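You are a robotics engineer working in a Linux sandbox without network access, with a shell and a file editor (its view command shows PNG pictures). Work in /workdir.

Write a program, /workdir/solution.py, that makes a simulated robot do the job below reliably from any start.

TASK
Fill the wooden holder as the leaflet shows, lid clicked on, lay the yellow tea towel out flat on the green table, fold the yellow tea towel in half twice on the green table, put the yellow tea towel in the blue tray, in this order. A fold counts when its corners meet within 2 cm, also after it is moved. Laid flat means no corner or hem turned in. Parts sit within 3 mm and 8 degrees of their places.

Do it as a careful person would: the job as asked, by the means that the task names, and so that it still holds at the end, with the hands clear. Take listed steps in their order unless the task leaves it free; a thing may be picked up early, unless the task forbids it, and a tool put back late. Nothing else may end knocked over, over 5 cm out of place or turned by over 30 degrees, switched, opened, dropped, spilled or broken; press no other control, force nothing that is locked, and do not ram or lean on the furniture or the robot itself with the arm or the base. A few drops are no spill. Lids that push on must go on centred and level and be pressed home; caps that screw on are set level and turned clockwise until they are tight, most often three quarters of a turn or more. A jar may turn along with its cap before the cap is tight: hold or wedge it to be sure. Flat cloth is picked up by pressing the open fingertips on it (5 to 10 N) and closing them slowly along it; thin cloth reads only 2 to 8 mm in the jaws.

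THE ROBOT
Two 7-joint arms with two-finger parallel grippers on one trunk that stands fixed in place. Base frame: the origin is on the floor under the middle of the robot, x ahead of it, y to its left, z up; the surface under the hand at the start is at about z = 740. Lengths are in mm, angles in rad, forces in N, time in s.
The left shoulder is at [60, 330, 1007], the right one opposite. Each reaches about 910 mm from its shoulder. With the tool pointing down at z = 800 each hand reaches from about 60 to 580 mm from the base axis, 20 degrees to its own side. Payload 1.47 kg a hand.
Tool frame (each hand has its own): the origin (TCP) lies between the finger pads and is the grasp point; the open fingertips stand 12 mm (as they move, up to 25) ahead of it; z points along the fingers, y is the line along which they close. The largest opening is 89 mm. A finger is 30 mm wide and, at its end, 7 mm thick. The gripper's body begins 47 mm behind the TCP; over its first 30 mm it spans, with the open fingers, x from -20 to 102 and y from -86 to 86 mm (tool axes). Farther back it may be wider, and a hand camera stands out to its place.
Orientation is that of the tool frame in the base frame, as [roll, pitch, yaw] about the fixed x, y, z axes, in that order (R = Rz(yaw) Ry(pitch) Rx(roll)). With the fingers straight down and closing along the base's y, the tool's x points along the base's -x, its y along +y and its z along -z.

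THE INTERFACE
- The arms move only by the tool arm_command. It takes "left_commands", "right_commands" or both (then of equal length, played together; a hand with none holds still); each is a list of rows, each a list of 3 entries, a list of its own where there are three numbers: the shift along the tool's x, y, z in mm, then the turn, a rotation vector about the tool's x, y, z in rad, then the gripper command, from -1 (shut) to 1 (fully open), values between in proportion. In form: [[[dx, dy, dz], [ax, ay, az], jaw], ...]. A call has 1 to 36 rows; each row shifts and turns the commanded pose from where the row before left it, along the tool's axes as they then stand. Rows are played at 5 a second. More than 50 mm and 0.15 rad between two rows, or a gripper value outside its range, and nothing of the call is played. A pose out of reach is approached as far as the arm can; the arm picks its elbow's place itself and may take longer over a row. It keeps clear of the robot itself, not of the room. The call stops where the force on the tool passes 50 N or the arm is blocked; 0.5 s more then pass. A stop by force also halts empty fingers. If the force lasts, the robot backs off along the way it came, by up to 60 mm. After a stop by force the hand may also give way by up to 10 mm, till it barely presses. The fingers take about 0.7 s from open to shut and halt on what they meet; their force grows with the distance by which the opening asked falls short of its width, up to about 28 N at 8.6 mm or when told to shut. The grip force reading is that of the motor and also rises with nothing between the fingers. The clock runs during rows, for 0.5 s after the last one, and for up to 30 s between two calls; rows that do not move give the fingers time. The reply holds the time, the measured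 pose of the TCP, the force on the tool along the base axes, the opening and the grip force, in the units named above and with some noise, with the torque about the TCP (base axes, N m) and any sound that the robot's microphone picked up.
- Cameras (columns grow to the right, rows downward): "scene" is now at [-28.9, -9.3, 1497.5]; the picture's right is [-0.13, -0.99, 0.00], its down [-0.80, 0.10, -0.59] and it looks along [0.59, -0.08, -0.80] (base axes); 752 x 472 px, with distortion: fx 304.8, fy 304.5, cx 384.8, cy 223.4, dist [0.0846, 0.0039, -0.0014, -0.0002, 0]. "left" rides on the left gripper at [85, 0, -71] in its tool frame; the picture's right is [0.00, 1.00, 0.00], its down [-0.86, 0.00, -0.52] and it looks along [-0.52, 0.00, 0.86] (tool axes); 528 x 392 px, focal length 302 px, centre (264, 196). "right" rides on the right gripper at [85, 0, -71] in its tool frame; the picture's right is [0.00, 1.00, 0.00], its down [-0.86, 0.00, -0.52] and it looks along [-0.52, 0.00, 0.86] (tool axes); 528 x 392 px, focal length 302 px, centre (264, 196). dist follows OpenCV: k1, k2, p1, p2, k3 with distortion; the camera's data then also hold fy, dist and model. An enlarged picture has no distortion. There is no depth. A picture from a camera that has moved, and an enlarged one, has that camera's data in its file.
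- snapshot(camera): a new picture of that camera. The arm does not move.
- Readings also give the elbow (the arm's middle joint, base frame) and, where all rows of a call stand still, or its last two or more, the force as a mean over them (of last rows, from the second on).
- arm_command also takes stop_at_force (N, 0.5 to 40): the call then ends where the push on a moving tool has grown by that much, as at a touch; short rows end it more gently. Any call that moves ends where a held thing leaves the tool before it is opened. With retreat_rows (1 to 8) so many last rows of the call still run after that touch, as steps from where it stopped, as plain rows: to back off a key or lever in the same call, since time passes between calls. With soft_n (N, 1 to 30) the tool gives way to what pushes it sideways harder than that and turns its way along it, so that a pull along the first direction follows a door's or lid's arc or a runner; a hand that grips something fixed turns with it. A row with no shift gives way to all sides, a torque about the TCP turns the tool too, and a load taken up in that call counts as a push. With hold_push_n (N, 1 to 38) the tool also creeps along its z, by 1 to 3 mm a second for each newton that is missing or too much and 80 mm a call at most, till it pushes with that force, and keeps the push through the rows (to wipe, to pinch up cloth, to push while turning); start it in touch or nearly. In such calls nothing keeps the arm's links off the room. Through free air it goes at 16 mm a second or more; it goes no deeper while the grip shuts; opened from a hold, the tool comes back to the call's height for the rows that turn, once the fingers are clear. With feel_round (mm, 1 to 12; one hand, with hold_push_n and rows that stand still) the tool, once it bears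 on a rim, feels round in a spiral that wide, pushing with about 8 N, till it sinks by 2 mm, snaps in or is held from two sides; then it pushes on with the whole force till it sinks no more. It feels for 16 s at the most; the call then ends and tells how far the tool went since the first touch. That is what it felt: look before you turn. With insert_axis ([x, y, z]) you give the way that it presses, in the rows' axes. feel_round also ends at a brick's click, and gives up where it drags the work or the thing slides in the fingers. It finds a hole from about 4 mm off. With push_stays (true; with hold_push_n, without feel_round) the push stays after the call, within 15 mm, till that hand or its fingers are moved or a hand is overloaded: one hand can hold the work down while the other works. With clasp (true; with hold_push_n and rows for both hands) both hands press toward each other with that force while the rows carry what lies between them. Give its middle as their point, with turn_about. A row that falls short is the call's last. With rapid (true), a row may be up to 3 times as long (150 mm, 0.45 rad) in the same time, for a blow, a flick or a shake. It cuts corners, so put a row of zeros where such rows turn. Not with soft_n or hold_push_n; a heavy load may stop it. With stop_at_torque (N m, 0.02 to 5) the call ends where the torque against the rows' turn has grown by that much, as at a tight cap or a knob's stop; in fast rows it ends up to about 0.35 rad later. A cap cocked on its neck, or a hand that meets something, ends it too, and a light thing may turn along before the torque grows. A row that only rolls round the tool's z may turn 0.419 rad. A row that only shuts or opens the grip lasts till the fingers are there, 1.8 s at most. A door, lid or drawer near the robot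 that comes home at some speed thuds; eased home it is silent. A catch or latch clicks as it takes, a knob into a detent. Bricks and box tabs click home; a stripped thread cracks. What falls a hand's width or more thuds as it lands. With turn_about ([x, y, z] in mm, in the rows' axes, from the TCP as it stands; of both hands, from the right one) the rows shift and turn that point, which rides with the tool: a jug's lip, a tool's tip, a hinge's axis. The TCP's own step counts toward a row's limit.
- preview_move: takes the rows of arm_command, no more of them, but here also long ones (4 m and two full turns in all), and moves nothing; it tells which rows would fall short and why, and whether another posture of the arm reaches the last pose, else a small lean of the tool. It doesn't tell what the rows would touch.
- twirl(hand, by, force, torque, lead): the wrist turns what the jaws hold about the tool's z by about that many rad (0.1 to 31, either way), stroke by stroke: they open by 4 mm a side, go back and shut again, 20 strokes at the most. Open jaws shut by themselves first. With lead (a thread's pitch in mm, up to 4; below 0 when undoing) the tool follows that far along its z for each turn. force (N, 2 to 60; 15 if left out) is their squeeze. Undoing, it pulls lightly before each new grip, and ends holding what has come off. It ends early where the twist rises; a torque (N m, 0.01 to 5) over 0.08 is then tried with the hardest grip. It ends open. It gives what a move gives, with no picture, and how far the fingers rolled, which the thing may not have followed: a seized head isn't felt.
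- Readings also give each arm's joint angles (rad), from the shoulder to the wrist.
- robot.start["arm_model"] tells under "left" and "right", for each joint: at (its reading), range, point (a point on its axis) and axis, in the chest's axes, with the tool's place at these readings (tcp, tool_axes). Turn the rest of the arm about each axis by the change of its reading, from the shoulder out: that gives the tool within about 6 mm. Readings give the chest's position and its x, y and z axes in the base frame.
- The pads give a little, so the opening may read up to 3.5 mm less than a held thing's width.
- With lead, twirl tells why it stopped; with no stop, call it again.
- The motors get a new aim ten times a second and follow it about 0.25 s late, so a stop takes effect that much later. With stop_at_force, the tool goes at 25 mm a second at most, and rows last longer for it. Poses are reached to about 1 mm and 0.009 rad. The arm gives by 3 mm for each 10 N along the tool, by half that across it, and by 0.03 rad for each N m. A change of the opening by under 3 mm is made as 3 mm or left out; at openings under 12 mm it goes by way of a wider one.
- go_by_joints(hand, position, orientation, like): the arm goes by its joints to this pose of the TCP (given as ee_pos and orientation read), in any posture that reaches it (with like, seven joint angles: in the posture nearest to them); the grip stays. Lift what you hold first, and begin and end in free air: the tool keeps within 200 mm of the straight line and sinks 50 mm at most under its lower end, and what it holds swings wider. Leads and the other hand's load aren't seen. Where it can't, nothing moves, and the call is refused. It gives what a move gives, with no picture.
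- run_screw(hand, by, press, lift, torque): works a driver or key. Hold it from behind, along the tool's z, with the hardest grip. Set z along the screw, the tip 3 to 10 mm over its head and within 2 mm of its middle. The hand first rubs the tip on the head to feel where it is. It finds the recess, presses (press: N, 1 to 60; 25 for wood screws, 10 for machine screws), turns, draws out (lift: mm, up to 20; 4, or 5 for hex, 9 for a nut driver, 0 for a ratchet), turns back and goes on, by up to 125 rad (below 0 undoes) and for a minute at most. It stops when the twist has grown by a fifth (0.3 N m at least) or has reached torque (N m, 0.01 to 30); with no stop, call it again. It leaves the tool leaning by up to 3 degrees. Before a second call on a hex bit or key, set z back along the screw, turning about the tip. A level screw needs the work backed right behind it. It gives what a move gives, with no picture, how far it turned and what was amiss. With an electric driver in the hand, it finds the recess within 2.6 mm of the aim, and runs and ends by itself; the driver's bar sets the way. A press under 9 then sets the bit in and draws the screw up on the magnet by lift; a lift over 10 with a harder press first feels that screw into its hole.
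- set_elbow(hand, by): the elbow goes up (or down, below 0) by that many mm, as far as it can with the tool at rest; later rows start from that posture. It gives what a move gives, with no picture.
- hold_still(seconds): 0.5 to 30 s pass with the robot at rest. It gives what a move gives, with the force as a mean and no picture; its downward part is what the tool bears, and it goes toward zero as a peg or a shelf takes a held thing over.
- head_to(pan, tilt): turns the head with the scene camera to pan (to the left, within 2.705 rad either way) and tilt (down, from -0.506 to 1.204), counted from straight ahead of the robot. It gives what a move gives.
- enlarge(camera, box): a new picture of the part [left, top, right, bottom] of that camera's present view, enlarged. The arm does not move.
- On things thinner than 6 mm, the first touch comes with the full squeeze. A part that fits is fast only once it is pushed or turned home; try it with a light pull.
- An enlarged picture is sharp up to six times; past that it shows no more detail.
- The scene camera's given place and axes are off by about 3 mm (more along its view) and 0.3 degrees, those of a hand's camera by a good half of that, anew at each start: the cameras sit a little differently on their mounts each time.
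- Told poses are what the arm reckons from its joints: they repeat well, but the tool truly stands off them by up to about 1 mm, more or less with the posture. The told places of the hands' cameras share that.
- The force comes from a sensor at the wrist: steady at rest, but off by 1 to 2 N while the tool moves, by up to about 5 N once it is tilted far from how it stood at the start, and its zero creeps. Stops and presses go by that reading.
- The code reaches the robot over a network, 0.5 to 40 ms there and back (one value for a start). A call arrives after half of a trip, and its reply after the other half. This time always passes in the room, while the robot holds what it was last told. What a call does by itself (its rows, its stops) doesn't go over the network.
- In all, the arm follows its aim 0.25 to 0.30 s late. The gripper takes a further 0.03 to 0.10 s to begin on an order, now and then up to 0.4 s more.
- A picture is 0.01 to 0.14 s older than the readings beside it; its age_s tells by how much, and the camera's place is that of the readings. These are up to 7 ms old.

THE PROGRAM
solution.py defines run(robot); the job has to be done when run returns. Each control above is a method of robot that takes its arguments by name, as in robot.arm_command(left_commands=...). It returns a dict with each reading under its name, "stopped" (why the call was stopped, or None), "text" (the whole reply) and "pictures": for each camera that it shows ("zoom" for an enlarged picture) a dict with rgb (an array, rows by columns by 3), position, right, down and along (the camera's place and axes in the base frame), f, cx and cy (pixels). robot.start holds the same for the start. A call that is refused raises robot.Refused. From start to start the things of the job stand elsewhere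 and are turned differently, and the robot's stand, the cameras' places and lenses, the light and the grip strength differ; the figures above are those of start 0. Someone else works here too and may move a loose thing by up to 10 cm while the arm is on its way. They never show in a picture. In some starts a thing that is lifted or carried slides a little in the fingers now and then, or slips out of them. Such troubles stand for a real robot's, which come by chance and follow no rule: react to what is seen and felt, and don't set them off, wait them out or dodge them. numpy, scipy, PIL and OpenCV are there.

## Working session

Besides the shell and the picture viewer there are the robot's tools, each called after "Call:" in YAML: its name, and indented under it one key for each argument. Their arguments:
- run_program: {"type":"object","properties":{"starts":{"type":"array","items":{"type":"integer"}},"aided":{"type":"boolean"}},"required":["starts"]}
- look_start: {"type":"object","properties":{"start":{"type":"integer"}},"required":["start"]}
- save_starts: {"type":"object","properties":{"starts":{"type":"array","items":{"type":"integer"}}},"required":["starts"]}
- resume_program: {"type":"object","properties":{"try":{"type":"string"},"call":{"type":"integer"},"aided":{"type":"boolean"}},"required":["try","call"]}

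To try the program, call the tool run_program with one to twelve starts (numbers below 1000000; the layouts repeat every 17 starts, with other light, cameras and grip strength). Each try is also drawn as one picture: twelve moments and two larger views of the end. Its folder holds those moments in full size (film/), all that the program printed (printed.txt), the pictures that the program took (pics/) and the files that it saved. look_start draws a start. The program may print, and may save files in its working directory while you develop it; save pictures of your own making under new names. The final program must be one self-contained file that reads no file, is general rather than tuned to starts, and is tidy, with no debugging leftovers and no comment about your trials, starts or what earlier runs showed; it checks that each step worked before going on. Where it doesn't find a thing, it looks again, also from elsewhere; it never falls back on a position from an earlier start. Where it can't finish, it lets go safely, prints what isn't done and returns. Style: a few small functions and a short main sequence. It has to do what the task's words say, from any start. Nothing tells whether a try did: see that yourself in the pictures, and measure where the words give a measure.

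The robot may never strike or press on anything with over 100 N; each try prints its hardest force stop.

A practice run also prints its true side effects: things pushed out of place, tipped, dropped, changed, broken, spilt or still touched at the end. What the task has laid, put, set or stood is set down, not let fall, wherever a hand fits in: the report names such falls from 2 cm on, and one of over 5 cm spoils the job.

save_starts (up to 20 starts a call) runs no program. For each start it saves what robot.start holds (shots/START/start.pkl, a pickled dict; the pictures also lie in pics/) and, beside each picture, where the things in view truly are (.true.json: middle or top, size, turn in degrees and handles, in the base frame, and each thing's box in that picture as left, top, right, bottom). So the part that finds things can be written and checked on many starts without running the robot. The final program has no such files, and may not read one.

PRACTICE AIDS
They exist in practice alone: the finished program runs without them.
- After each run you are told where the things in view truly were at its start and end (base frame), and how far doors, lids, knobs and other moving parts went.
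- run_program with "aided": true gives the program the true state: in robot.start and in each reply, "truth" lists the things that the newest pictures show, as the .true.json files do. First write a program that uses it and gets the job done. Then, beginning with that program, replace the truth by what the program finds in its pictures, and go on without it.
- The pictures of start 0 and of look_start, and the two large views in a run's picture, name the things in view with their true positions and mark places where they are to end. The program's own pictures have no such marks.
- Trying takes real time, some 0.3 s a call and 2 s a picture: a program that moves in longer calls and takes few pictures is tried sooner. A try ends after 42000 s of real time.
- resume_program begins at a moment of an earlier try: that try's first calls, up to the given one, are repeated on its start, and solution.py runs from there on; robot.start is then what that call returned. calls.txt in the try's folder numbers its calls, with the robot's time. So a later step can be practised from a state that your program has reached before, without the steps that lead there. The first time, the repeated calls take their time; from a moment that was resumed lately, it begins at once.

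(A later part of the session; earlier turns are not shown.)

```bash
cd /workdir/runs; for d in 05[0-9]* 06[0-9]*; do if grep -q FOLD2 $d/notes.txt 2>/dev/null; then echo "$d $(grep -m1 VARIANT $d/notes.txt | cut -c1-150)"; grep -E "PINCHED|RIDGE|around|shut across|FOLD2" $d/notes.txt | head -6 | sed -E 's/\[\[.*\]\]//' | cut -c1-150; fi; done | head -90
```

```text
050_start119 
[210 275s] PINCHED right 56 0 8 ok [13.7] [-0.54 -0.01  0.  ]
[216 292s] PINCHED left 56 0 8 ok [2.0] [-0.65  0.52 -0.39]
[239 352s] PINCHED left+right 40 0 8 ok [2.8, 10.9] [-1.14  0.   -0.  ] [-1.03  0.    0.  ]
[259 406s] PINCHED left+right 40 0 8 ok [2.0, 6.4] [-0.25  0.39 -0.1 ] [-0.31  0.14 -0.04]
[278 465s] PINCHED left+right 40 0 8 ok [2.5, 2.5] [-0.13  0.39 -0.05] [-0.11  0.55 -0.06]
[298 524s] PINCHED left+right 40 0 8 ok [2.8, 2.5] [-0.32  0.38 -0.12] [-0.37  0.24 -0.09]
050_start120 
[231 298s] PINCHED right 56 0 8 ok [6.1] [-0.25 -0.    0.  ]
[237 313s] PINCHED left 46 0 8 ok [2.5] [-1.73  0.   -0.  ]
[266 378s] PINCHED right 56 0 8 ok [2.9] [0.33 0.   0.  ]
[272 400s] PINCHED left 56 0 8 ok [3.2] [-1.93 -0.    0.  ]
[293 456s] PINCHED right+left 40 0 8 ok [2.9, 2.5] [0.65 0.32 0.24] [ 0.66  0.   -0.  ]
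[325 536s] PINCHED left+right 40 0 8 ok [4.0, 2.5] [-0.01  0.4  -0.01] [-0.04  0.05 -0.  ]
050_start122 
[207 273s] PINCHED right 56 0 8 ok [5.8] [ 0.32 -0.   -0.  ]
[213 293s] PINCHED left 56 0 8 ok [3.5] [-0.2  0.  -0. ]
[235 352s] PINCHED left+right 40 0 8 ok [2.9, 3.8] [-1.07  0.   -0.  ] [-0.97  0.    0.  ]
[255 404s] PINCHED left+right 40 0 8 ok [4.5, 3.2] [ 0.18  0.   -0.  ] [-0.36  0.38 -0.14]
[272 454s] PINCHED left 56 0 8 ok [3.5] [0.3 0.  0. ]
[278 467s] PINCHED right 56 0 8 ok [3.5] [-1.03  0.    0.01]
050_start123 
[208 273s] PINCHED right 56 0 8 ok [4.3] [-0.34  0.    0.  ]
[214 294s] PINCHED left 56 0 8 ok [4.1] [-0.02  0.26  0.  ]
[242 364s] PINCHED right+left 40 0 8 ok [2.3, 2.9] [0.61 0.32 0.23] [ 0.46 -0.    0.  ]
[262 430s] PINCHED left+right 40 0 8 ok [2.9, 2.3] [-0.3   0.38 -0.12] [-0.07  0.15 -0.01]
[282 486s] PINCHED left+right 40 0 8 ok [2.9, 1.7] [-1.62  0.    0.  ] [-1.74 -0.01 -0.  ]
[300 536s] PINCHED left+right 40 0 8 ok [2.9, 2.9] [-0.26  0.39 -0.11] [-0.24  0.39 -0.09]
050_start125 
[261 322s] PINCHED right 56 0 8 ok [3.6] [ 1.26  0.01 -0.  ]
[267 340s] PINCHED left 56 0 8 ok [2.8] [ 0.64 -0.    0.  ]
[291 394s] PINCHED right 56 0 8 ok [4.4] [0.23 0.   0.  ]
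[297 409s] PINCHED left 46 0 8 ok [2.4] [-2.33 -0.   -0.  ]
[318 466s] PINCHED left+right 40 0 8 ok [2.8, 2.4] [-1.73 -0.   -0.  ] [-1.61 -0.    0.  ]
[337 534s] PINCHED left+right 40 0 8 ok [2.8, 6.8] [-0.28  0.38 -0.11] [-0.26  0.    0.  ]
050_start126 
[236 301s] PINCHED right 56 0 8 ok [7.6] [0.27 0.   0.  ]
[242 316s] PINCHED left 46 0 8 EMPTY [0.0] [-1.41  0.   -0.  ]
[257 342s] PINCHED right 56 0 8 ok [2.3] [ 1.87  0.01 -0.  ]
[263 359s] PINCHED left 56 0 8 ok [3.6] [-0.41  0.24 -0.1 ]
[283 421s] PINCHED left+right 40 0 8 ok [2.7, 2.3] [-1.45 -0.01 -0.  ] [-1.38  0.    0.  ]
[301 471s] PINCHED left+right 40 0 8 ok [2.7, 3.1] [-0.13  0.39 -0.05] [-0.2 -0.  -0. ]
050_start127 
[222 265s] PINCHED right 56 0 8 ok [7.1] [0.9 0.  0. ]
[228 287s] PINCHED left 56 0 8 ok [4.4] [-0.37  0.   -0.  ]
[258 355s] PINCHED left+right 40 0 8 ok [2.8, 2.3] [-1.24  0.01  0.  ] [-0.77 -0.01  0.  ]
[278 412s] PINCHED left+right 40 0 8 ok [2.8, 4.8] [-0.08  0.39 -0.04] [-0.21  0.   -0.  ]
[298 467s] PINCHED left+right 40 0 8 EMPTY [0.0, 2.3] [-0.12  0.4  -0.05] [-0.11  0.05 -0.01]
[314 500s] PINCHED left+right 40 0 8 ok [2.8, 3.2] [-1.82  0.   -0.  ] [-1.64  0.    0.  ]
050_start128 
[289 347s] PINCHED right 56 0 8 ok [4.8] [-0.09 -0.    0.  ]
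[295 360s] PINCHED left 46 0 8 ok [2.1] [-1.06  0.08 -0.13]
[317 416s] PINCHED left+right 40 0 8 ok [2.9, 2.5] [-0.96 -0.   -0.  ] [-1.36  0.    0.  ]
[337 472s] PINCHED left+right 40 0 8 ok [2.5, 2.5] [-2.05  0.   -0.  ] [-1.84  0.   -0.  ]
[357 525s] PINCHED left+right 40 0 8 ok [2.5, 2.5] [-0.31  0.38 -0.12] [-0.14  0.5  -0.07]
[377 581s] PINCHED left+right 40 0 8 ok [2.9, 2.9] [-2.01  0.01 -0.  ] [-1.77  0.    0.  ]
050_start129 
[209 275s] PINCHED left 46 0 8 EMPTY [0.0] [-0.98 -0.   -0.  ]
[220 294s] PINCHED left 46 0 8 ok [2.3] [-0.94  0.01  0.  ]
[226 309s] PINCHED right 56 0 8 ok [6.4] [0.07 0.   0.  ]
[248 369s] PINCHED left+right 40 0 8 ok [2.3, 2.9] [-0.78  0.29 -0.28] [-0.53 -0.   -0.  ]
[268 423s] PINCHED left+right 40 0 8 ok [2.9, 2.9] [-1.66 -0.    0.  ] [-1.7  0.  -0. ]
[307 508s] PINCHED left+right 36 0 8 ok [2.3, 2.0] [-1.54  0.   -0.  ] [ 1.6  0.  -0. ]
050_start130 
[219 282s] PINCHED right 56 0 8 ok [8.2] [-0.16 -0.01 -0.  ]
[225 302s] PINCHED left 46 0 8 ok [1.6] [-1.26  0.04 -0.15]
[247 364s] PINCHED right+left 40 0 8 ok [2.3, 2.0] [0.62 0.33 0.23] [0.18 0.2  0.04]
[267 424s] PINCHED left+right 40 0 8 ok [2.3, 2.0] [-0.23  0.39 -0.08] [-0.17  0.64 -0.11]
[294 495s] PINCHED left+right 40 0 8 ok [2.7, 3.5] [-0.26  0.39 -0.1 ] [-0.15  0.35 -0.05]
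[314 557s] PINCHED left+right 40 0 8 ok [2.7, 2.7] [-0.1   0.4  -0.04] [-0.13  0.49 -0.07]
052_start104 [0 531s] VARIANT {'gap': 78, 'until': 14, 'way': [(0, 50), (30, 50)], 'inset': 25, 'off': 0, 'open': 74, 'pitch': 0.25, 'h': 10, 'stops': [40, 20, 0],
[12 549s] PINCHED right 78 14 8 ok [4.9] [-0.19  0.01 -0.  ]
[19 558s] around across [ 129. -131. -129.  129.] along [-25. -34. -32. -27.] z [1. 1. 3. 3.] w 74.0 4.9
[45 622s] FOLD2 area 39 [225. 163. 223. 169.] [0.8, 0.75, 0.71, 0.34]  open 0.26 top 755.0 sides [ 3.  5. 12. 11.] diag [ 5. 15.]
054_start104 [0 531s] VARIANT {'gap': 78, 'until': 14, 'way': [(0, 50), (35, 50)], 'spacing': 168, 'off': 0, 'open': 74, 'pitch': 0.39, 'tilt': 0.25, 'h': 8, 'mid'
[12 548s] PINCHED right 78 14 8 ok [4.3] [-0.2  0.   0. ]
[17 558s] around across [ 129. -127. -125.  130.] along [-17. -26. -24. -19.] z [1. 1. 3. 3.] w 74.0 4.3
[24 563s] shut across [ 113. -113. -110.  110.] along [-19. -28. -26. -23.] z [1. 1. 3. 2.] w 4.1 4.3
[41 591s] FOLD2 area 40 [225. 159. 222. 173.] [0.7, 0.59, 0.5, 0.27]  open 0.27 top 752.0 sides [ 6. 10.  6. 17.] diag [15. 14.]
055_start104 [0 531s] VARIANT {'gap': 78, 'until': 14, 'way': [(0, 50), (35, 50)], 'spacing': 168, 'off': 0, 'open': 74, 'pitch': 0.3, 'tilt': 0.2, 'h': 13, 'gaps'
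[12 553s] PINCHED right 78 14 8 ok [5.9] [-0.2  0.  -0. ]
[17 561s] around across [ 132. -128. -126.  132.] along [-14. -23. -20. -16.] z [1. 1. 3. 3.] w 74.0 5.9
[20 569s] shut across [ 118. -112. -111.  108.] along [-17. -28. -25. -22.] z [1. 1. 3. 3.] w 4.9 5.9
[37 597s] FOLD2 area 40 [230. 161. 224. 167.] [0.76, 0.73, 0.71, 0.26]  open 0.27 top 757.0 sides [12.  6.  7. 16.] diag [13. 11.]
056_start104 [0 531s] VARIANT {'gap': 78, 'until': 14, 'way': [(0, 50), (28, 50)], 'spacing': 168, 'off': 0, 'open': 74, 'pitch': 0.3, 'tilt': 0.18, 'h': 3.5, 'gap
[12 548s] PINCHED right 78 14 8 ok [4.3] [-0.2 -0.   0. ]
[20 558s] around across [ 134. -130. -129.  133.] along [-11. -21. -18. -12.] z [1. 1. 3. 2.] w 74.0 4.3
[23 567s] shut across [ 125. -120. -112.  112.] along [ -8. -15. -17. -15.] z [1. 1. 2. 3.] w 4.3 4.3
[40 595s] FOLD2 area 40 [223. 158. 223. 176.] [0.73, 0.47, 0.41, 0.21]  open 0.28 top 758.0 sides [ 4. 16.  4. 20.] diag [18. 19.]
058_start104 [0 531s] VARIANT {'gap': 78, 'until': 14, 'way': [(0, 50), (28, 50)], 'spacing': 163, 'off': 0, 'open': 74, 'pitch': 0.3, 'tilt': 0.18, 'h': 10, 'guid
```

```bash
cd /workdir/runs; for d in 071*; do grep -E "DONE (T|F)|in tray|ASTRAY|NOT |stopped|jutting" $d/notes.txt | sed -E 's/\[\[.*\]\]//' | cut -c1-190 | sed "s/^/${d:9} /"; done; echo; python3 - <<'E'
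import glob,re,numpy as np
for f in sorted(glob.glob('/workdir/runs/071*/notes.txt')):
    L=open(f).read().split('\n'); b=[]
    for i,l in enumerate(L):
        if 'STAGE 1' in l: b=[]
        if 'BALANCE' in l: b.append(l.split('BALANCE')[1].split('out')[0])
        if 'PINCHED left+right 36' in l: w=re.search(r'\[[\d., ]*\]',l.split('PINCHED')[1])[0]
        if 'FOLD1' in l:
            C=np.array(eval(re.search(r'\[\[.*?\]\]',l)[0]),float); D=np.linalg.norm(C[:,None]-C,axis=-1)
            print(f.split('/')[-2][9:],l.split()[0],w,b,'gap',np.sort(D,1)[:,1].round()[:4],L[i+1].split('folded?')[1], l.split('area')[1][:26])
E
```

```text
132 [23 33s] down [-0.89  0.14] [-0.26  0.26 -0.02] [ 0.3 -0.2  0.3] 57.6 stopped in row 12 (left hand): the force on the tool changed
132 [41 53s] down [-0.89  0.14] [-1.12  0.37 -0.19] [0.1 0.2 0.6] 48.8 stopped in row 11 (left hand): the force on the tool changed
132 [59 74s] down [-0.89  0.14] [0.82 0.49 0.12] [ 0.3 -1.   0.5] 40.0 stopped in row 11 (left hand): the force on the tool changed
132 [95 118s] down [-0.9   0.03] [-0.39 -0.11  0.  ] [0.  0.1 0.6] 13.6 stopped in row 10 (left hand): the force on the tool changed
132 [113 139s] down [0.01 0.9 ] [ 0.01  0.28 -0.15] [0.1 0.1 0.7] 14.1 stopped in row 10 (left hand): the force on the tool changed
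132 [149 182s] down [-0.87  0.24] [-0.61  0.22 -0.09] [0.  0.3 0.6] 14.1 stopped in row 10 (left hand): the force on the tool changed
132 [167 206s] down [-0.9   0.03] [-1.1  -0.79  0.18] [-0.2  0.2  0.6] 39.2 stopped in row 10 (left hand): the force on the tool changed
132 [185 227s] down [-0.9   0.03] [-0.61 -0.29  1.4 ] [-0.4  0.2  1. ] 39.6 stopped in row 9 (left hand): the force on the tool changed 
132 [215 292s] LOST [7.7, 0.0] stopped in row 12 (left hand): the force on the tool changed by as much as was asked; the commanded pose now lies on the row's line, as far along as the tool got
135 [23 32s] down [-0.89 -0.14] [-0.74 -0.11  0.1 ] [-0.2 -0.4  0.8] 58.0 stopped in row 11 (left hand): the force on the tool changed
135 [41 53s] down [-0.89 -0.14] [-0.71 -0.05  0.61] [ 0.1 -0.4  0.4] 48.8 stopped in row 11 (left hand): the force on the tool changed
135 [59 75s] down [-0.89 -0.14] [-0.74  0.03  0.46] [ 0.  -0.4  0.2] 40.4 stopped in row 12 (left hand): the force on the tool changed
135 [77 97s] down [-0.89 -0.14] [-0.93 -0.55 12.88] [-0.4 -0.2  0.3] 30.8 stopped in row 4 (left hand): the force on the tool changed 
135 [80 101s] down [0.1  0.02] [0.79 0.04 5.58] [0.8 0.1 0.7] 30.8 stopped in row 9 (left hand): the force on the tool changed 
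135 [83 105s] down [-1.05  0.84] [0.1  0.27 5.28] [ 0.4 -0.2  0.1] 30.8 stopped in row 9 (left hand): the force on the tool changed 
135 [86 109s] down [-1.88 -0.3 ] [-0.71 -0.07  5.98] [0.9 0.6 0.6] 30.8 stopped in row 7 (left hand): the force on the tool changed 
135 [89 115s] down [-0.73 -1.13] [ 0.67 -0.51  2.99] [1.1 0.5 0.2] 30.8 stopped in row 11 (left hand): the force on the tool changed
135 [107 136s] down [-0.9  -0.07] [-0.09  0.43 11.21] [ 0.1 -0.5  0.2] 13.6 stopped in row 4 (left hand): the force on the tool changed 
135 [110 140s] down [0.1  0.01] [ 0.65  0.35 10.81] [-0.1 -0.5  0.4] 13.6 stopped in row 4 (left hand): the force on the tool changed 
135 [113 143s] down [-0.97  0.93] [-0.65  1.45 11.03] [ 0.1 -0.6  0.5] 13.6 stopped in row 5 (left hand): the force on the tool changed 
135 [116 146s] down [-1.89 -0.15] [-1.82 -0.41 11.03] [ 0.2 -0.5  0.4] 13.6 stopped in row 4 (left hand): the force on the tool changed 
135 [119 149s] down [-0.82 -1.07] [-0.83 -1.4  10.81] [-0.1 -0.2  0.5] 13.6 stopped in row 4 (left hand): the force on the tool changed 
135 [128 157s] down [-0.9  -0.08] [-0.4  -0.39 11.15] [ 0.2 -0.4  0.3] 13.6 stopped in row 5 (left hand): the force on the tool changed 
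135 [131 162s] down [0.7  0.06] [0.63 0.2  3.04] [ 0.2 -0.6  0.5] 13.6 stopped in row 9 (left hand): the force on the tool changed 
135 [134 166s] down [-0.02  1.25] [0.11 1.07 3.16] [ 1.3 -1.3  0.8] 13.6 stopped in row 9 (left hand): the force on the tool changed 
135 [137 171s] down [-1.39  1.44] [-1.29  1.78  3.64] [ 1.3 -0.7  0.1] 13.6 stopped in row 10 (left hand): the force on the tool changed
135 [140 175s] down [-2.4   0.48] [-1.79  0.39  3.75] [ 1.1 -0.3  0. ] 13.6 stopped in row 9 (left hand): the force on the tool changed 
135 [143 179s] down [-2.27 -0.9 ] [-1.49 -0.22  3.64] [0.3 2.  0.4] 13.6 stopped in row 9 (left hand): the force on the tool changed 
135 [146 183s] down [-1.11 -1.67] [-0.41 -1.87 10.35] [0.3 0.1 0.1] 13.6 stopped in row 4 (left hand): the force on the tool changed 
135 [149 187s] down [ 0.21 -1.24] [-0.37 -1.83 10.44] [ 0.1 -0.3  0.3] 13.6 stopped in row 4 (left hand): the force on the tool changed 
135 [158 195s] down [-0.9  -0.07] [-0.86 -0.51 10.61] [ 0.3 -0.3  0. ] 13.6 stopped in row 4 (left hand): the force on the tool changed 
135 [161 199s] down [1.69 0.13] [2.02 0.72 3.02] [ 0.1 -0.5  0.8] 13.6 stopped in row 10 (left hand): the force on the tool changed
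135 [164 202s] down [1.17 1.5 ] [ 1.79  1.21 10.63] [ 0.6 -0.6  0.2] 13.6 stopped in row 4 (left hand): the force on the tool changed 
135 [167 206s] down [-0.    2.37] [-0.    2.33 10.63] [ 0.5 -0.7  0.2] 13.6 stopped in row 4 (left hand): the force on the tool changed 
135 [170 209s] down [-1.47  2.47] [-1.71  2.26 10.43] [ 0.3 -0.5  0.6] 13.6 stopped in row 4 (left hand): the force on the tool changed 
135 [173 212s] down [-2.75  1.76] [-2.96  1.25 10.4 ] [ 0.2 -0.5  0.6] 13.6 stopped in row 5 (left hand): the force on the tool changed 
135 [176 215s] down [-3.44  0.47] [-2.81  0.41 10.63] [ 0.2 -0.5  0.1] 13.6 stopped in row 5 (left hand): the force on the tool changed 
135 [179 218s] down [-3.33 -0.99] [-2.4  -0.67 10.73] [ 0.3 -0.4  0.5] 13.6 stopped in row 4 (left hand): the force on the tool changed 
135 [182 221s] down [-2.44 -2.16] [-2.03 -2.32 11.14] [ 0.3 -0.5  0.1] 13.6 stopped in row 4 (left hand): the force on the tool changed 
135 [185 224s] down [-1.07 -2.66] [-1.16 -2.65 11.  ] [ 0.5 -0.4  0.2] 13.6 stopped in row 3 (left hand): the force on the tool changed 
135 [188 228s] down [ 0.36 -2.34] [-0.2  -2.59 10.93] [ 0.5 -0.4  0.3] 13.6 stopped in row 4 (left hand): the force on the tool changed 
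135 [191 231s] down [ 1.39 -1.3 ] [ 2.2  -1.37 11.13] [ 0.4 -0.3  0.5] 13.6 stopped in row 4 (left hand): the force on the tool changed 
135 [217 267s] down [-0.9  -0.07] [-1.07 -0.7   0.12] [ 0.8 -0.1  0.2] 13.6 stopped in row 10 (left hand): the force on the tool changed
135 [253 312s] down [-0.87 -0.22] [-1.29 -0.71 -0.29] [ 0.4 -0.2  0.3] 14.0 stopped in row 10 (left hand): the force on the tool changed
135 [271 335s] down [-0.55  0.71] [-0.19  0.87  0.  ] [ 0.1 -0.2  0.7] 14.0 stopped in row 10 (left hand): the force on the tool changed
135 [289 357s] down [-0.89  0.11] [-0.57 -0.95  0.  ] [0.  0.  0.1] 39.6 stopped in row 10 (left hand): the force on the tool changed
135 [307 379s] down [-0.89  0.1 ] [-1.05 -0.3   1.72] [ 0.4 -0.1  1.7] 39.6 stopped in row 8 (left hand): the force on the tool changed 
135 [694 1354s] ASTRAY 44.67 {'right': array([ 2.76, -1.84, 44.55, -0.  , -0.03,  0.01])} head pan, tilt: [-0.058, 0.906]
135 [694 1354s] NOT DOWN [np.float64(23.891420158401502), np.float64(36.54610848347875)]
135 [706 1375s] ASTRAY 50.3 {'right': array([ 5.2 , -3.12, 49.94,  0.01, -0.03,  0.03])} head pan, tilt: [-0.058, 0.906]
135 [706 1375s] NOT DOWN [np.float64(20.79142015840148), np.float64(41.9356053185644)]
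136 [23 31s] down [-0.9   0.08] [-0.29  0.1   0.31] [-0.3 -0.8  0.8] 58.1 stopped in row 11 (left hand): the force on the tool changed
136 [59 75s] down [-0.9   0.09] [-0.46  0.42  0.29] [ 0.1 -0.6  0.1] 40.5 stopped in row 11 (left hand): the force on the tool changed
136 [77 95s] down [-0.9   0.08] [-0.91 -0.54  0.09] [-0.5 -0.2  0.7] 30.9 stopped in row 11 (left hand): the force on the tool changed
136 [95 117s] down [-0.89  0.11] [-0.68 -0.13  0.11] [-0.3  0.2  0.4] 13.9 stopped in row 10 (left hand): the force on the tool changed
136 [113 139s] down [-0.89 -0.12] [-0.93  0.13 -0.09] [0.  0.  0.3] 13.9 stopped in row 10 (left hand): the force on the tool changed
136 [139 166s] down [-0.9  -0.02] [-1.11 -0.65  0.1 ] [ 0.  -0.2  0.8] 13.9 stopped in row 10 (left hand): the force on the tool changed
136 [163 194s] down [-0.89 -0.15] [-0.37 -0.64  0.  ] [-0.2  0.   0.5] 13.9 stopped in row 10 (left hand): the force on the tool changed
136 [181 214s] down [-0.9  -0.03] [-0.17  0.26  0.29] [-0.6 -0.5  0.2] 39.4 stopped in row 10 (left hand): the force on the tool changed
136 [199 236s] down [-0.9  -0.02] [0.08 0.11 1.4 ] [-0.3 -0.1  0.2] 40.1 stopped in row 9 (left hand): the force on the tool changed 
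137 [31 37s] down [-0.9  -0.02] [-1.21 -0.15  0.1 ] [ 0.1 -0.1  0.6] 57.6 stopped in row 11 (left hand): the force on the tool changed
137 [49 59s] down [-0.9  -0.02] [ 0.12  0.28 -0.01] [-0.6 -0.3  0.8] 48.8 stopped in row 11 (left hand): the force on the tool changed
137 [67 80s] down [-0.9  -0.02] [-0.15 -0.33 -0.4 ] [ 0.1 -0.4  0.5] 40.0 stopped in row 12 (left hand): the force on the tool changed
137 [85 100s] down [-0.9  -0.02] [-0.89 -0.17 -0.2 ] [0.9 0.1 0.7] 30.8 stopped in row 12 (left hand): the force on the tool changed
137 [103 122s] down [-0.7   0.56] [-0.36  0.86 -0.29] [-0.1  0.   0.5] 14.0 stopped in row 10 (left hand): the force on the tool changed
137 [121 141s] down [-0.81  0.4 ] [-0.5   0.57  7.8 ] [-0.4 -0.1  1.2] 13.6 stopped in row 6 (left hand): the force on the tool changed 
137 [124 144s] down [ 0.09 -0.04] [ 0.27 -0.48  7.5 ] [-0.1 -0.1  0.1] 13.6 stopped in row 6 (left hand): the force on the tool changed 
137 [127 148s] down [-0.36  1.3 ] [0.2  1.37 7.9 ] [ 0.1 -0.5  0.6] 13.6 stopped in row 6 (left hand): the force on the tool changed 
137 [130 151s] down [-1.7   0.85] [-2.1   0.37  7.9 ] [ 0.  -0.1  0.5] 13.6 stopped in row 4 (left hand): the force on the tool changed 
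137 [133 154s] down [-1.25 -0.49] [-0.87 -1.21  7.4 ] [0.  0.  0.3] 13.6 stopped in row 5 (left hand): the force on the tool changed 
137 [142 163s] down [-0.81  0.4 ] [-0.2   0.09 -0.41] [0.  0.  0.4] 13.6 stopped in row 10 (left hand): the force on the tool changed
137 [160 184s] down [-0.9  -0.08] [-0.24  0.   -0.09] [-0.2 -0.1  0.3] 14.0 stopped in row 10 (left hand): the force on the tool changed
137 [178 204s] down [-0.88  0.17] [-0.32  0.59  7.7 ] [ 0.2 -0.2  0.6] 14.0 stopped in row 6 (left hand): the force on the tool changed 
137 [181 209s] down [ 0.1  -0.02] [ 0.13 -0.35 -0.3 ] [0.  0.  0.7] 14.0 stopped in row 10 (left hand): the force on the tool changed
137 [199 232s] down [-0.9  -0.08] [-0.33  0.   -0.31] [-0.1 -0.3  0.4] 39.6 stopped in row 10 (left hand): the force on the tool changed
137 [217 254s] down [-0.9  -0.09] [-1.3  -0.57  1.4 ] [0.1 0.  1.2] 39.2 stopped in row 7 (left hand): the force on the tool changed 
137 [240 288s] NOT DOWN [np.float64(27.289999999999964)]
139 [23 32s] down [-0.88 -0.2 ] [-0.83  0.29  1.15] [ 0.5 -0.4  0.5] 58.0 stopped in row 10 (left hand): the force on the tool changed
139 [41 54s] down [-0.88 -0.21] [-0.68 -0.61  0.33] [ 0.3  0.2 -0.3] 48.7 stopped in row 11 (left hand): the force on the tool changed
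139 [59 74s] down [-0.88 -0.2 ] [-1.11 -0.42  0.74] [-0.3  0.3  0.7] 40.3 stopped in row 11 (left hand): the force on the tool changed
139 [77 99s] down [-0.88 -0.21] [-0.94  0.7   0.38] [-0.1  0.4 -0.2] 31.1 stopped in row 11 (left hand): the force on the tool changed
139 [95 122s] down [-0.9  -0.04] [-1.03  0.35  0.3 ] [-0.2  0.1 -0.1] 14.0 stopped in row 9 (left hand): the force on the tool changed 
139 [113 145s] down [-0.88  0.17] [-0.78 -0.13  0.3 ] [ 0.  -0.4  0.3] 13.7 stopped in row 10 (left hand): the force on the tool changed
139 [131 169s] down [-0.89 -0.11] [-1.29 -0.3   0.  ] [-0.4  0.3  0.2] 14.0 stopped in row 10 (left hand): the force on the tool changed
139 [149 192s] down [-0.9  -0.08] [-0.42  0.06  0.  ] [-0.4  0.   0.2] 14.0 stopped in row 10 (left hand): the force on the tool changed
139 [167 215s] down [-0.9  -0.05] [-0.94 -0.01  0.49] [ 0.2 -0.2  0.2] 39.2 stopped in row 10 (left hand): the force on the tool changed
139 [185 236s] down [-0.9  -0.05] [-0.5   0.01  3.61] [ 0.1 -0.3 -0.2] 40.0 stopped in row 6 (left hand): the force on the tool changed 
139 [188 241s] down [0.1  0.01] [ 1.01 -0.08  1.9 ] [ 0.3 -0.4  0.3] 40.0 stopped in row 9 (left hand): the force on the tool changed 
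139 [581 1191s] jutting? [ 400.96 -188.99] 54.2 -1.62 272.76
139 [591 1208s] jutting? [ 347.38 -105.11] 0.62 -0.01 272.76
139 [593 1218s] ASTRAY 27.31 {'right': array([-25.59,   1.21,   9.45,  -0.01,  -0.22,   0.  ])} head pan, tilt: [-0.086, 0.99]
139 [617 1250s] in tray? -58.26 38314.06 [100.05 262.48 114.11 273.58]
139 [617 1250s] DONE False 260.46
139 [645 1329s] ASTRAY 348.51 {'left': array([ 114.34, -149.66, -293.24,   -1.19,    0.06,    0.17]), 'right': array([   3.08,   44.77, -308.26,   -1.18,    0.52,   -0.1 ])} head pan, tilt: [-0.
139 [645 1329s] stopped None
139 [646 1330s] ASTRAY 162.15 {'left': array([  -8.64, -100.12, -121.35,   -0.55,   -0.11,   -0.15]), 'right': array([  60.62,   51.38, -141.34,   -0.56,    0.67,    0.2 ])} head pan, tilt: [-0.
139 [647 1331s] ASTRAY 430.47 {'left': array([ 185.24, -167.01, -350.85,   -1.57,   -0.16,    0.24]), 'right': array([ -21.56,   33.11, -388.05,   -1.66,    0.84,   -0.08])} head pan, tilt: [-0.
139 [647 1331s] stopped None
139 [649 1332s] ASTRAY 477.27 {'left': array([ 377.74, -244.28, -159.47,   -1.53,   -0.2 ,    0.25]), 'right': array([ 178.24,  -52.72, -204.37,   -1.66,    0.84,   -0.08])} head pan, tilt: [-0.
139 [649 1332s] stopped None
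140 [23 32s] down [-0.89 -0.1 ] [-0.22 -0.49  0.96] [0.1 0.  0.7] 58.0 stopped in row 11 (left hand): the force on the tool changed
140 [41 54s] down [-0.89 -0.09] [-0.34 -0.15 -0.03] [0.  0.1 0.5] 48.7 stopped in row 12 (left hand): the force on the tool changed
140 [59 75s] down [-0.9  -0.09] [-0.21 -0.16  0.04] [ 0.  -0.1  0.5] 40.3 stopped in row 11 (left hand): the force on the tool changed
140 [77 97s] down [-0.9  -0.09] [-0.83 -0.93  0.68] [-0.1 -1.2  0.3] 30.7 stopped in row 12 (left hand): the force on the tool changed
140 [95 120s] down [-0.59  0.68] [-0.08  0.25  0.4 ] [-0.3 -0.2  0.7] 13.9 stopped in row 10 (left hand): the force on the tool changed
140 [113 140s] down [-0.9   0.04] [-1.08  0.49  7.82] [0.2 0.  0.3] 13.9 stopped in row 6 (left hand): the force on the tool changed 
140 [116 144s] down [ 0.1 -0. ] [ 0.41 -0.18  0.21] [-0.3  0.1  0.7] 13.9 stopped in row 10 (left hand): the force on the tool changed
140 [134 165s] down [-0.9  -0.08] [-0.43 -0.19  0.01] [0.  0.  0.6] 13.9 stopped in row 10 (left hand): the force on the tool changed
140 [152 191s] down [-0.9   0.06] [-0.31 -0.22 -0.01] [0.  0.1 0.4] 13.9 stopped in row 10 (left hand): the force on the tool changed
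140 [170 212s] down [-0.9   0.05] [-0.5  -0.1   0.01] [0.  0.1 0.9] 39.1 stopped in row 10 (left hand): the force on the tool changed
140 [188 236s] down [-0.9   0.04] [-0.43 -0.75  1.51] [0.2 0.  0.6] 40.0 stopped in row 8 (left hand): the force on the tool changed 
140 [684 1432s] LOST [2.8, 0.0] stopped in row 16 (left hand): the held thing left the tool; the commanded pose is now the measured one
141 [23 32s] down [-0.88  0.18] [-1.13  0.43  0.84] [-0.1 -0.4  0.4] 57.3 stopped in row 11 (left hand): the force on the tool changed
141 [41 55s] down [-0.88  0.18] [-0.85  0.29  0.19] [ 0.3 -1.   0.5] 49.2 stopped in row 11 (left hand): the force on the tool changed
141 [59 74s] down [-0.88  0.18] [-0.43 -0.48  0.11] [-0.3 -0.2  0.7] 39.6 stopped in row 12 (left hand): the force on the tool changed
< truncated lines 116-177 >
...d): the force on the tool changed 
144 [134 153s] down [-0.89  0.16] [ 3.78 -0.34 14.36] [ 0.  -0.2 -0.1] 13.7 stopped in row 5 (left hand): the force on the tool changed 
144 [137 155s] down [ 0.69 -0.13] [ 1.53 -0.2  12.75] [-0.6  0.1  1.9] 13.7 stopped in row 3 (left hand): the force on the tool changed 
144 [140 159s] down [0.32 1.21] [ 1.99 -0.22 12.26] [ 1.2 -1.8  1.6] 13.7 stopped in row 5 (left hand): the force on the tool changed 
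144 [143 162s] down [-0.95  1.76] [-1.19  0.46 12.33] [ 0.2 -2.6  0.7] 13.9 stopped in row 4 (left hand): the force on the tool changed 
144 [146 164s] down [-2.18  1.11] [-2.29  0.92 12.31] [ 0.5 -2.8  0.6] 13.9 stopped in row 4 (left hand): the force on the tool changed 
144 [149 167s] down [-2.43 -0.26] [-2.07  1.03 12.15] [ 0.8 -1.6  0.2] 13.9 stopped in row 4 (left hand): the force on the tool changed 
144 [152 170s] down [-1.52 -1.31] [-1.25  0.43 12.02] [ 0.9 -0.9  0.9] 13.9 stopped in row 4 (left hand): the force on the tool changed 
144 [155 173s] down [-0.13 -1.25] [-0.52 -1.07 11.93] [ 0.3 -0.2  2. ] 13.7 stopped in row 4 (left hand): the force on the tool changed 
144 [167 183s] down [-0.89  0.14] [-0.44  0.07 12.41] [ 0.  -0.4  1. ] 13.7 stopped in row 4 (left hand): the force on the tool changed 
144 [170 186s] down [ 1.68 -0.26] [ 1.53  0.1  12.09] [-0.1  0.   1.7] 13.7 stopped in row 4 (left hand): the force on the tool changed 
144 [173 189s] down [1.49 1.19] [ 0.73  0.12 12.16] [-0.2  0.   1.7] 13.7 stopped in row 3 (left hand): the force on the tool changed 
144 [176 192s] down [0.55 2.31] [ 1.    0.97 12.22] [-0.5  0.1  1.4] 13.7 stopped in row 3 (left hand): the force on the tool changed 
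144 [179 194s] down [-0.86  2.74] [-0.68  2.58 12.28] [-0.4  0.3  1.1] 13.7 stopped in row 3 (left hand): the force on the tool changed 
144 [182 197s] down [-2.27  2.35] [-1.98  3.34 12.38] [0.5 0.1 1.1] 13.7 stopped in row 4 (left hand): the force on the tool changed 
144 [185 200s] down [-3.24  1.25] [-3.31  1.52 12.24] [-0.6 -0.8  1.6] 13.7 stopped in row 3 (left hand): the force on the tool changed 
144 [188 203s] down [-3.47 -0.2 ] [-3.2   0.37 12.18] [-0.1  0.1  0.9] 13.7 stopped in row 3 (left hand): the force on the tool changed 
144 [191 206s] down [-2.88 -1.54] [-2.8  -1.03 12.08] [0.1 0.2 0.7] 13.7 stopped in row 3 (left hand): the force on the tool changed 
144 [194 209s] down [-1.65 -2.35] [-1.92 -2.02 11.92] [-0.3 -0.1  1.7] 13.7 stopped in row 3 (left hand): the force on the tool changed 
144 [197 212s] down [-0.19 -2.36] [ 0.5  -2.28 11.38] [0.2 0.  1.2] 13.7 stopped in row 5 (left hand): the force on the tool changed 
144 [200 215s] down [ 1.05 -1.59] [ 1.34 -1.61 11.38] [-0.1  0.   1.3] 13.7 stopped in row 3 (left hand): the force on the tool changed 
144 [241 272s] down [-0.9  -0.04] [-1.1   0.43  0.1 ] [ 0.1 -0.4  0.4] 13.9 stopped in row 10 (left hand): the force on the tool changed
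144 [259 292s] down [-0.9 -0. ] [-1.37 -0.37  0.3 ] [ 0.1 -0.5  0.4] 13.7 stopped in row 10 (left hand): the force on the tool changed
144 [277 312s] down [-0.9  -0.07] [-1.26  0.07 -0.1 ] [-0.2 -0.4  1.1] 13.9 stopped in row 10 (left hand): the force on the tool changed
144 [295 333s] down [-0.9  0. ] [-0.21  0.25  6.6 ] [ 0.1 -0.2  0.2] 39.6 stopped in row 5 (left hand): the force on the tool changed 
144 [298 337s] down [ 0.1 -0. ] [ 0.21 -0.15  7.29] [-0.5  0.1  0.2] 39.6 stopped in row 6 (left hand): the force on the tool changed 
144 [301 341s] down [-0.9  1. ] [-0.85  0.6   0.  ] [-0.1 -0.4  0.6] 39.6 stopped in row 10 (left hand): the force on the tool changed
144 [319 362s] down [-0.9  0. ] [-0.12 -0.3   1.32] [ 0.  -0.1  1. ] 40.1 stopped in row 8 (left hand): the force on the tool changed 
144 [844 1609s] ASTRAY 42.71 {'left': array([  9.21,  -1.92, -22.37,  -0.08,  -0.03,   0.  ]), 'right': array([-12.99,   1.12, -40.67,  -0.14,   0.04,  -0.  ])} head pan, tilt: [-0.017, 0.988]
144 [844 1609s] stopped None
144 [846 1612s] ASTRAY 39.85 {'left': array([  4.61,   2.86, -11.06,  -0.03,  -0.01,  -0.02]), 'right': array([-12.79,  -3.76, -37.56,  -0.12,   0.05,   0.07])} head pan, tilt: [-0.019, 0.988]
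144 [846 1612s] stopped None
146 [41 57s] down [-0.9  -0.07] [-0.19 -0.11  0.25] [ 1.6 -0.2  0.5] 48.9 stopped in row 12 (left hand): the force on the tool changed
146 [59 77s] down [-0.9  -0.07] [-0.16 -0.45 -0.01] [2.1 1.1 0.2] 40.0 stopped in row 11 (left hand): the force on the tool changed
146 [149 190s] down [-0.9  -0.01] [-0.84  0.54  7.9 ] [ 0.3 -0.1  0.1] 14.0 stopped in row 6 (left hand): the force on the tool changed 
146 [152 193s] down [0.1 0. ] [0.99 0.36 7.7 ] [ 0.2 -0.3  0.4] 14.0 stopped in row 6 (left hand): the force on the tool changed 
146 [155 196s] down [-0.91  0.99] [-0.7   0.74  7.7 ] [ 0.4 -0.2  0.1] 14.0 stopped in row 5 (left hand): the force on the tool changed 
146 [158 200s] down [-1.9  -0.03] [-1.75  0.24  7.6 ] [ 0.1 -0.4  0.2] 14.0 stopped in row 6 (left hand): the force on the tool changed 
146 [161 203s] down [-0.89 -1.01] [-0.55 -0.67  7.5 ] [0.9 0.3 0.1] 14.0 stopped in row 6 (left hand): the force on the tool changed 
146 [188 234s] down [-0.9  -0.02] [-0.95  0.4   5.01] [-0.1 -0.1 -0.7] 39.5 stopped in row 7 (left hand): the force on the tool changed 
146 [191 238s] down [0.1 0. ] [ 0.84 -0.35  6.83] [ 0.2 -0.2  0.5] 39.5 stopped in row 7 (left hand): the force on the tool changed 
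146 [194 241s] down [-0.93  0.98] [-0.71  0.21  4.83] [ 0.3 -0.1 -0.6] 39.5 stopped in row 7 (left hand): the force on the tool changed 
146 [197 246s] down [-1.9  -0.05] [-1.49  0.16 -0.78] [ 0.7 -0.1  0.2] 39.5 stopped in row 11 (left hand): the force on the tool changed
146 [215 267s] down [-0.9  -0.02] [-0.42 -0.4   0.98] [ 0.7 -0.2  0.9] 40.0 stopped in row 9 (left hand): the force on the tool changed 
147 [23 32s] down [-0.9  -0.09] [-0.03  0.36  0.27] [-0.1  0.1  0.6] 58.0 stopped in row 11 (left hand): the force on the tool changed
147 [41 52s] down [-0.9  -0.09] [-1.53  0.25  1.29] [ 1.2  0.2 -0.2] 49.2 stopped in row 12 (left hand): the force on the tool changed
147 [59 71s] down [-0.9  -0.09] [-0.62 -0.54  0.59] [ 0.1  0.1 -0.3] 40.0 stopped in row 11 (left hand): the force on the tool changed
147 [77 94s] down [-0.9  -0.09] [-0.72  0.1   0.37] [0.  0.1 0.6] 31.2 stopped in row 11 (left hand): the force on the tool changed
147 [95 116s] down [-0.64  0.63] [0.25 0.64 9.97] [-0.1  0.   0. ] 13.7 stopped in row 5 (left hand): the force on the tool changed 
147 [98 119s] down [ 0.07 -0.07] [0.25 0.24 9.67] [-0.1  0.1  0.3] 13.7 stopped in row 5 (left hand): the force on the tool changed 
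147 [101 122s] down [0.06 1.34] [0.61 1.36 9.47] [ 0.1 -0.2  0.2] 13.7 stopped in row 5 (left hand): the force on the tool changed 
147 [104 125s] down [-1.36  1.33] [-0.97  1.43 10.06] [-0.1  0.2  0.2] 13.7 stopped in row 5 (left hand): the force on the tool changed 
147 [107 128s] down [-1.34 -0.08] [-1.45  0.19  9.68] [0.  0.  0.1] 13.7 stopped in row 5 (left hand): the force on the tool changed 
147 [116 136s] down [-0.64  0.63] [-0.25  0.62  9.54] [ 0.6 -0.1 -0.1] 13.7 stopped in row 5 (left hand): the force on the tool changed 
147 [119 141s] down [ 0.5  -0.49] [ 1.36 -0.97  1.84] [-0.3  0.1  0.6] 13.7 stopped in row 9 (left hand): the force on the tool changed 
147 [137 162s] down [-0.88 -0.19] [ 0.53  0.44 12.77] [ 0.2 -0.1 -0.1] 13.7 stopped in row 5 (left hand): the force on the tool changed 
147 [140 165s] down [0.1  0.02] [ 0.18  0.13 12.52] [-0.1  0.1  0.4] 13.7 stopped in row 4 (left hand): the force on the tool changed 
147 [143 168s] down [-1.09  0.79] [-0.65 -0.15 12.56] [0.1 0.2 0.6] 13.7 stopped in row 3 (left hand): the force on the tool changed 
147 [146 171s] down [-1.86 -0.4 ] [-0.96  0.1  12.69] [0.3 0.  0.4] 13.7 stopped in row 4 (left hand): the force on the tool changed 
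147 [149 174s] down [-0.67 -1.17] [ 0.31 -0.17 12.24] [0.1 0.1 0.6] 13.7 stopped in row 4 (left hand): the force on the tool changed 
147 [158 182s] down [-0.88 -0.19] [-0.23  0.28 12.25] [-0.6  0.2  0.6] 13.7 stopped in row 5 (left hand): the force on the tool changed 
147 [161 185s] down [0.68 0.15] [ 1.45  0.62 11.86] [ 0.8 -0.3  0.8] 13.7 stopped in row 5 (left hand): the force on the tool changed 
147 [164 188s] down [-0.17  1.24] [ 0.16  0.33 11.84] [0.7 0.  0.9] 13.7 stopped in row 3 (left hand): the force on the tool changed 
147 [167 191s] down [-1.56  1.26] [-1.09  0.76 12.19] [-0.1 -0.3  0.7] 13.7 stopped in row 4 (left hand): the force on the tool changed 
147 [170 194s] down [-2.44  0.18] [-1.94  0.98 12.04] [0.6 0.3 0.9] 13.7 stopped in row 3 (left hand): the force on the tool changed 
147 [173 197s] down [-2.14 -1.18] [-2.11  0.1  12.04] [0.3 1.3 1.4] 13.7 stopped in row 4 (left hand): the force on the tool changed 
147 [176 200s] down [-0.9  -1.79] [-0.81 -1.23 11.99] [-0.1  0.7  0.7] 13.7 stopped in row 4 (left hand): the force on the tool changed 
147 [179 203s] down [ 0.36 -1.2 ] [ 0.79 -0.63 11.99] [0.2 1.1 0.9] 13.7 stopped in row 4 (left hand): the force on the tool changed 
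147 [191 213s] down [-0.88 -0.19] [-0.32 -0.03  4.03] [0.5 0.3 0. ] 13.7 stopped in row 8 (left hand): the force on the tool changed 
147 [194 217s] down [1.66 0.36] [ 1.62 -0.05  3.52] [-0.1  0.2 -0.1] 13.7 stopped in row 9 (left hand): the force on the tool changed 
147 [197 221s] down [0.96 1.64] [1.05 1.43 3.84] [ 0.3 -0.9  0.2] 13.7 stopped in row 7 (left hand): the force on the tool changed 
147 [200 225s] down [-0.32  2.35] [0.48 2.07 3.79] [ 0.8 -0.5  0.3] 13.7 stopped in row 8 (left hand): the force on the tool changed 
147 [203 228s] down [-1.78  2.25] [-1.23  2.29 11.79] [-0.2  0.4 -0.1] 13.7 stopped in row 4 (left hand): the force on the tool changed 
147 [206 230s] down [-2.96  1.38] [-3.13  1.15 11.5 ] [0.  0.7 0.9] 13.7 stopped in row 3 (left hand): the force on the tool changed 
147 [209 233s] down [-3.47  0.  ] [-3.7   0.98 11.55] [0.1 0.8 0.8] 13.7 stopped in row 4 (left hand): the force on the tool changed 
147 [212 236s] down [-3.17 -1.43] [-3.3  -0.42 11.65] [0.  0.5 0.9] 13.7 stopped in row 3 (left hand): the force on the tool changed 
147 [215 239s] down [-2.13 -2.47] [-2.2  -1.92 11.65] [-0.2  0.4  0.8] 13.7 stopped in row 3 (left hand): the force on the tool changed 
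147 [218 242s] down [-0.7  -2.78] [-0.9  -2.82 11.75] [-0.1  0.5  0.5] 13.7 stopped in row 4 (left hand): the force on the tool changed 
147 [221 245s] down [ 0.67 -2.27] [-0.4  -1.92 11.85] [-0.6  0.4  1.3] 13.7 stopped in row 4 (left hand): the force on the tool changed 
147 [224 248s] down [ 1.55 -1.1 ] [ 1.13 -1.67 11.93] [-0.2  0.5  0.5] 13.7 stopped in row 4 (left hand): the force on the tool changed 
147 [250 283s] down [-0.87 -0.22] [-0.48  0.24 -0.08] [0.2 0.2 0.6] 13.9 stopped in row 10 (left hand): the force on the tool changed
147 [270 305s] down [-0.88 -0.18] [-1.33 -0.45 -0.12] [0.5 0.4 0.1] 13.7 stopped in row 10 (left hand): the force on the tool changed
147 [288 324s] down [-0.89  0.11] [-0.32  0.01 -0.2 ] [0.1 0.2 0.2] 13.9 stopped in row 10 (left hand): the force on the tool changed
147 [306 346s] down [-0.88 -0.17] [-0.8  -0.89 -0.1 ] [0.1 0.3 0.3] 40.0 stopped in row 10 (left hand): the force on the tool changed
147 [324 366s] down [-0.88 -0.18] [-0.37 -0.3   1.49] [0.1 0.2 1.3] 40.0 stopped in row 9 (left hand): the force on the tool changed 
147 [776 1452s] jutting? [ 540.2  -168.78] 43.48 -1.58 422.72
147 [786 1468s] jutting? [ 507.15 -106.26] 10.42 -0.03 422.72
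147 [811 1509s] in tray? 4.02 37042.19 [157.14 231.17 145.06 229.49]
147 [811 1509s] DONE True 19.92

132 [628 [2.4, 2.4] [' left 3.57 161.21 -157.65 true [ 158. -158.] ', ' right -0.04 160.11 -160.15 true [-158.  154.] '] gap [7. 9. 9. 7.]  1 True [0.78, 0.64, 0.81, 0.63] 15.62  75 [323. 228. 314. 223.] 
135 [610 [2.0, 2.8] [' left 2.58 165.17 -162.59 true [ 161. -163.] ', ' right 156.1 159.93 -3.83 true [-155.  154.] '] gap [2. 4. 4. 2.]  1 True [0.81, 0.78, 0.77, 0.56] 0.0  76 [315. 232. 316. 232.] 
136 [420 [2.4, 2.4] [' left -1.23 161.31 -162.54 true [ 160. -158.] ', ' right -3.65 156.2 -159.85 true [-158.  157.] '] gap [5. 9. 9. 5.]  1 True [0.71, 0.77, 0.83, 0.68] 0.0  76 [322. 232. 314. 231.] 
136 [594 [2.4, 2.4] [' left -0.03 160.03 -160.06 true [-156.  159.] ', ' right -0.01 158.78 -158.79 true [ 158. -155.] '] gap [3. 4. 4. 3.]  1 True [0.64, 0.73, 0.79, 0.43] 0.0  75 [316. 233. 316. 223.] 
139 [335 [2.5, 2.5] [' left 3.44 161.1 -157.67 true [ 158. -159.] ', ' right -2.57 162.39 -164.95 true [-161.  161.] '] gap [4. 7. 7. 4.]  1 True [0.73, 0.77, 0.81, 0.78] 0.0  74 [314. 230. 311. 231.] 
139 [550 [2.5, 2.5] [' left 1.23 160.2 -158.97 true [ 160. -161.] ', ' right -0.14 163.7 -163.84 true [-161.  157.] '] gap [8. 3. 3. 8.]  1 True [0.83, 0.73, 0.66, 0.79] 0.0  73 [317. 226. 311. 226.] 
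140 [363 [2.8, 2.5] [' left 0.77 159.24 -158.47 true [ 158. -153.] ', ' right 18.31 174.28 -155.97 true [-144.  174.] '] gap [19. 13. 13. 19.]  1 True [0.78, 0.08, 0.3, 0.68] 251.56  75 [314. 229. 310. 229.] 
140 [587 [2.8, 2.5] [' left -6.03 155.34 -161.37 true [ 154. -154.] ', ' right 27.1 174.28 -147.18 true [-133.  174.] '] gap [41. 24. 24. 41.]  1 False [0.6, 0.11, 0.09, 0.65] 921.88  76 [312. 243. 308. 222.] 
141 [415 [2.7, 2.7] [' left -3.74 161.29 -165.02 true [ 158. -158.] ', ' right -1.34 157.45 -158.79 true [-158.  157.] '] gap [8. 7. 7. 8.]  1 True [0.51, 0.8, 0.89, 0.36] 0.0  75 [319. 232. 310. 219.] 
141 [635 [2.7, 2.7] [' left -3.7 161.48 -165.17 true [ 160. -159.] ', ' right 0.47 158.4 -157.93 true [-157.  159.] '] gap [6. 7. 7. 6.]  1 True [0.59, 0.74, 0.89, 0.76] 0.0  76 [320. 230. 315. 225.] 
142 [364 [2.8, 2.4] [' left -0.07 158.97 -159.04 true [ 159. -159.] ', ' right 159.76 164.07 -4.31 true [-158.  158.] '] gap [5. 4. 4. 5.]  1 True [0.87, 0.77, 0.77, 0.82] 0.0  74 [317. 231. 312. 226.] 
143 [405 [2.5, 2.5] [' left -0.24 160.56 -160.8 true [ 157. -156.] ', ' right -6.36 154.67 -161.03 true [-155.  154.] '] gap [8. 4. 4. 8.]  1 True [0.82, 0.78, 0.72, 0.81] 0.0  73 [315. 225. 315. 227.] 
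143 [695 [2.8, 2.8] [' left -0.01 161.26 -161.27 true [ 158. -158.] ', ' right -6.29 157.49 -163.78 true [-159.  159.] '] gap [ 5. 10. 10.  5.]  1 True [0.79, 0.78, 0.81, 0.56] 0.0  73 [319. 229. 310. 225.] 
144 [529 [2.9, 2.9] [' left -1.35 162.6 -163.95 true [ 161. -159.] ', ' right 164.85 164.85 0.0 true [-158.  159.] '] gap [4. 9. 9. 4.]  1 True [0.75, 0.69, 0.86, 0.71] 0.0  76 [322. 231. 316. 225.] 
144 [778 [3.1, 2.9] [' left -1.35 161.29 -162.64 true [-159.  158.] ', ' right 5.19 167.43 -162.24 true [ 158. -159.] '] gap [9. 5. 5. 9.]  1 True [0.68, 0.53, 0.69, 0.72] 0.0  75 [317. 229. 315. 224.] 
147 [487 [2.9, 2.9] [' left -1.26 157.51 -158.78 true [-157.  156.] ', ' right 1.25 158.76 -157.52 true [ 159. -157.] '] gap [6. 2. 2. 6.]  1 True [0.74, 0.74, 0.8, 0.52] 0.0  73 [314. 228. 314. 220.] 
147 [745 [2.4, 2.4] [' left 4.64 162.34 -157.7 true [-154.  158.] ', ' right 1.3 165.27 -163.97 true [ 163. -165.] '] gap [8. 4. 4. 8.]  1 True [0.65, 0.73, 0.71, 0.72] 0.0  74 [317. 230. 309. 224.] 
```

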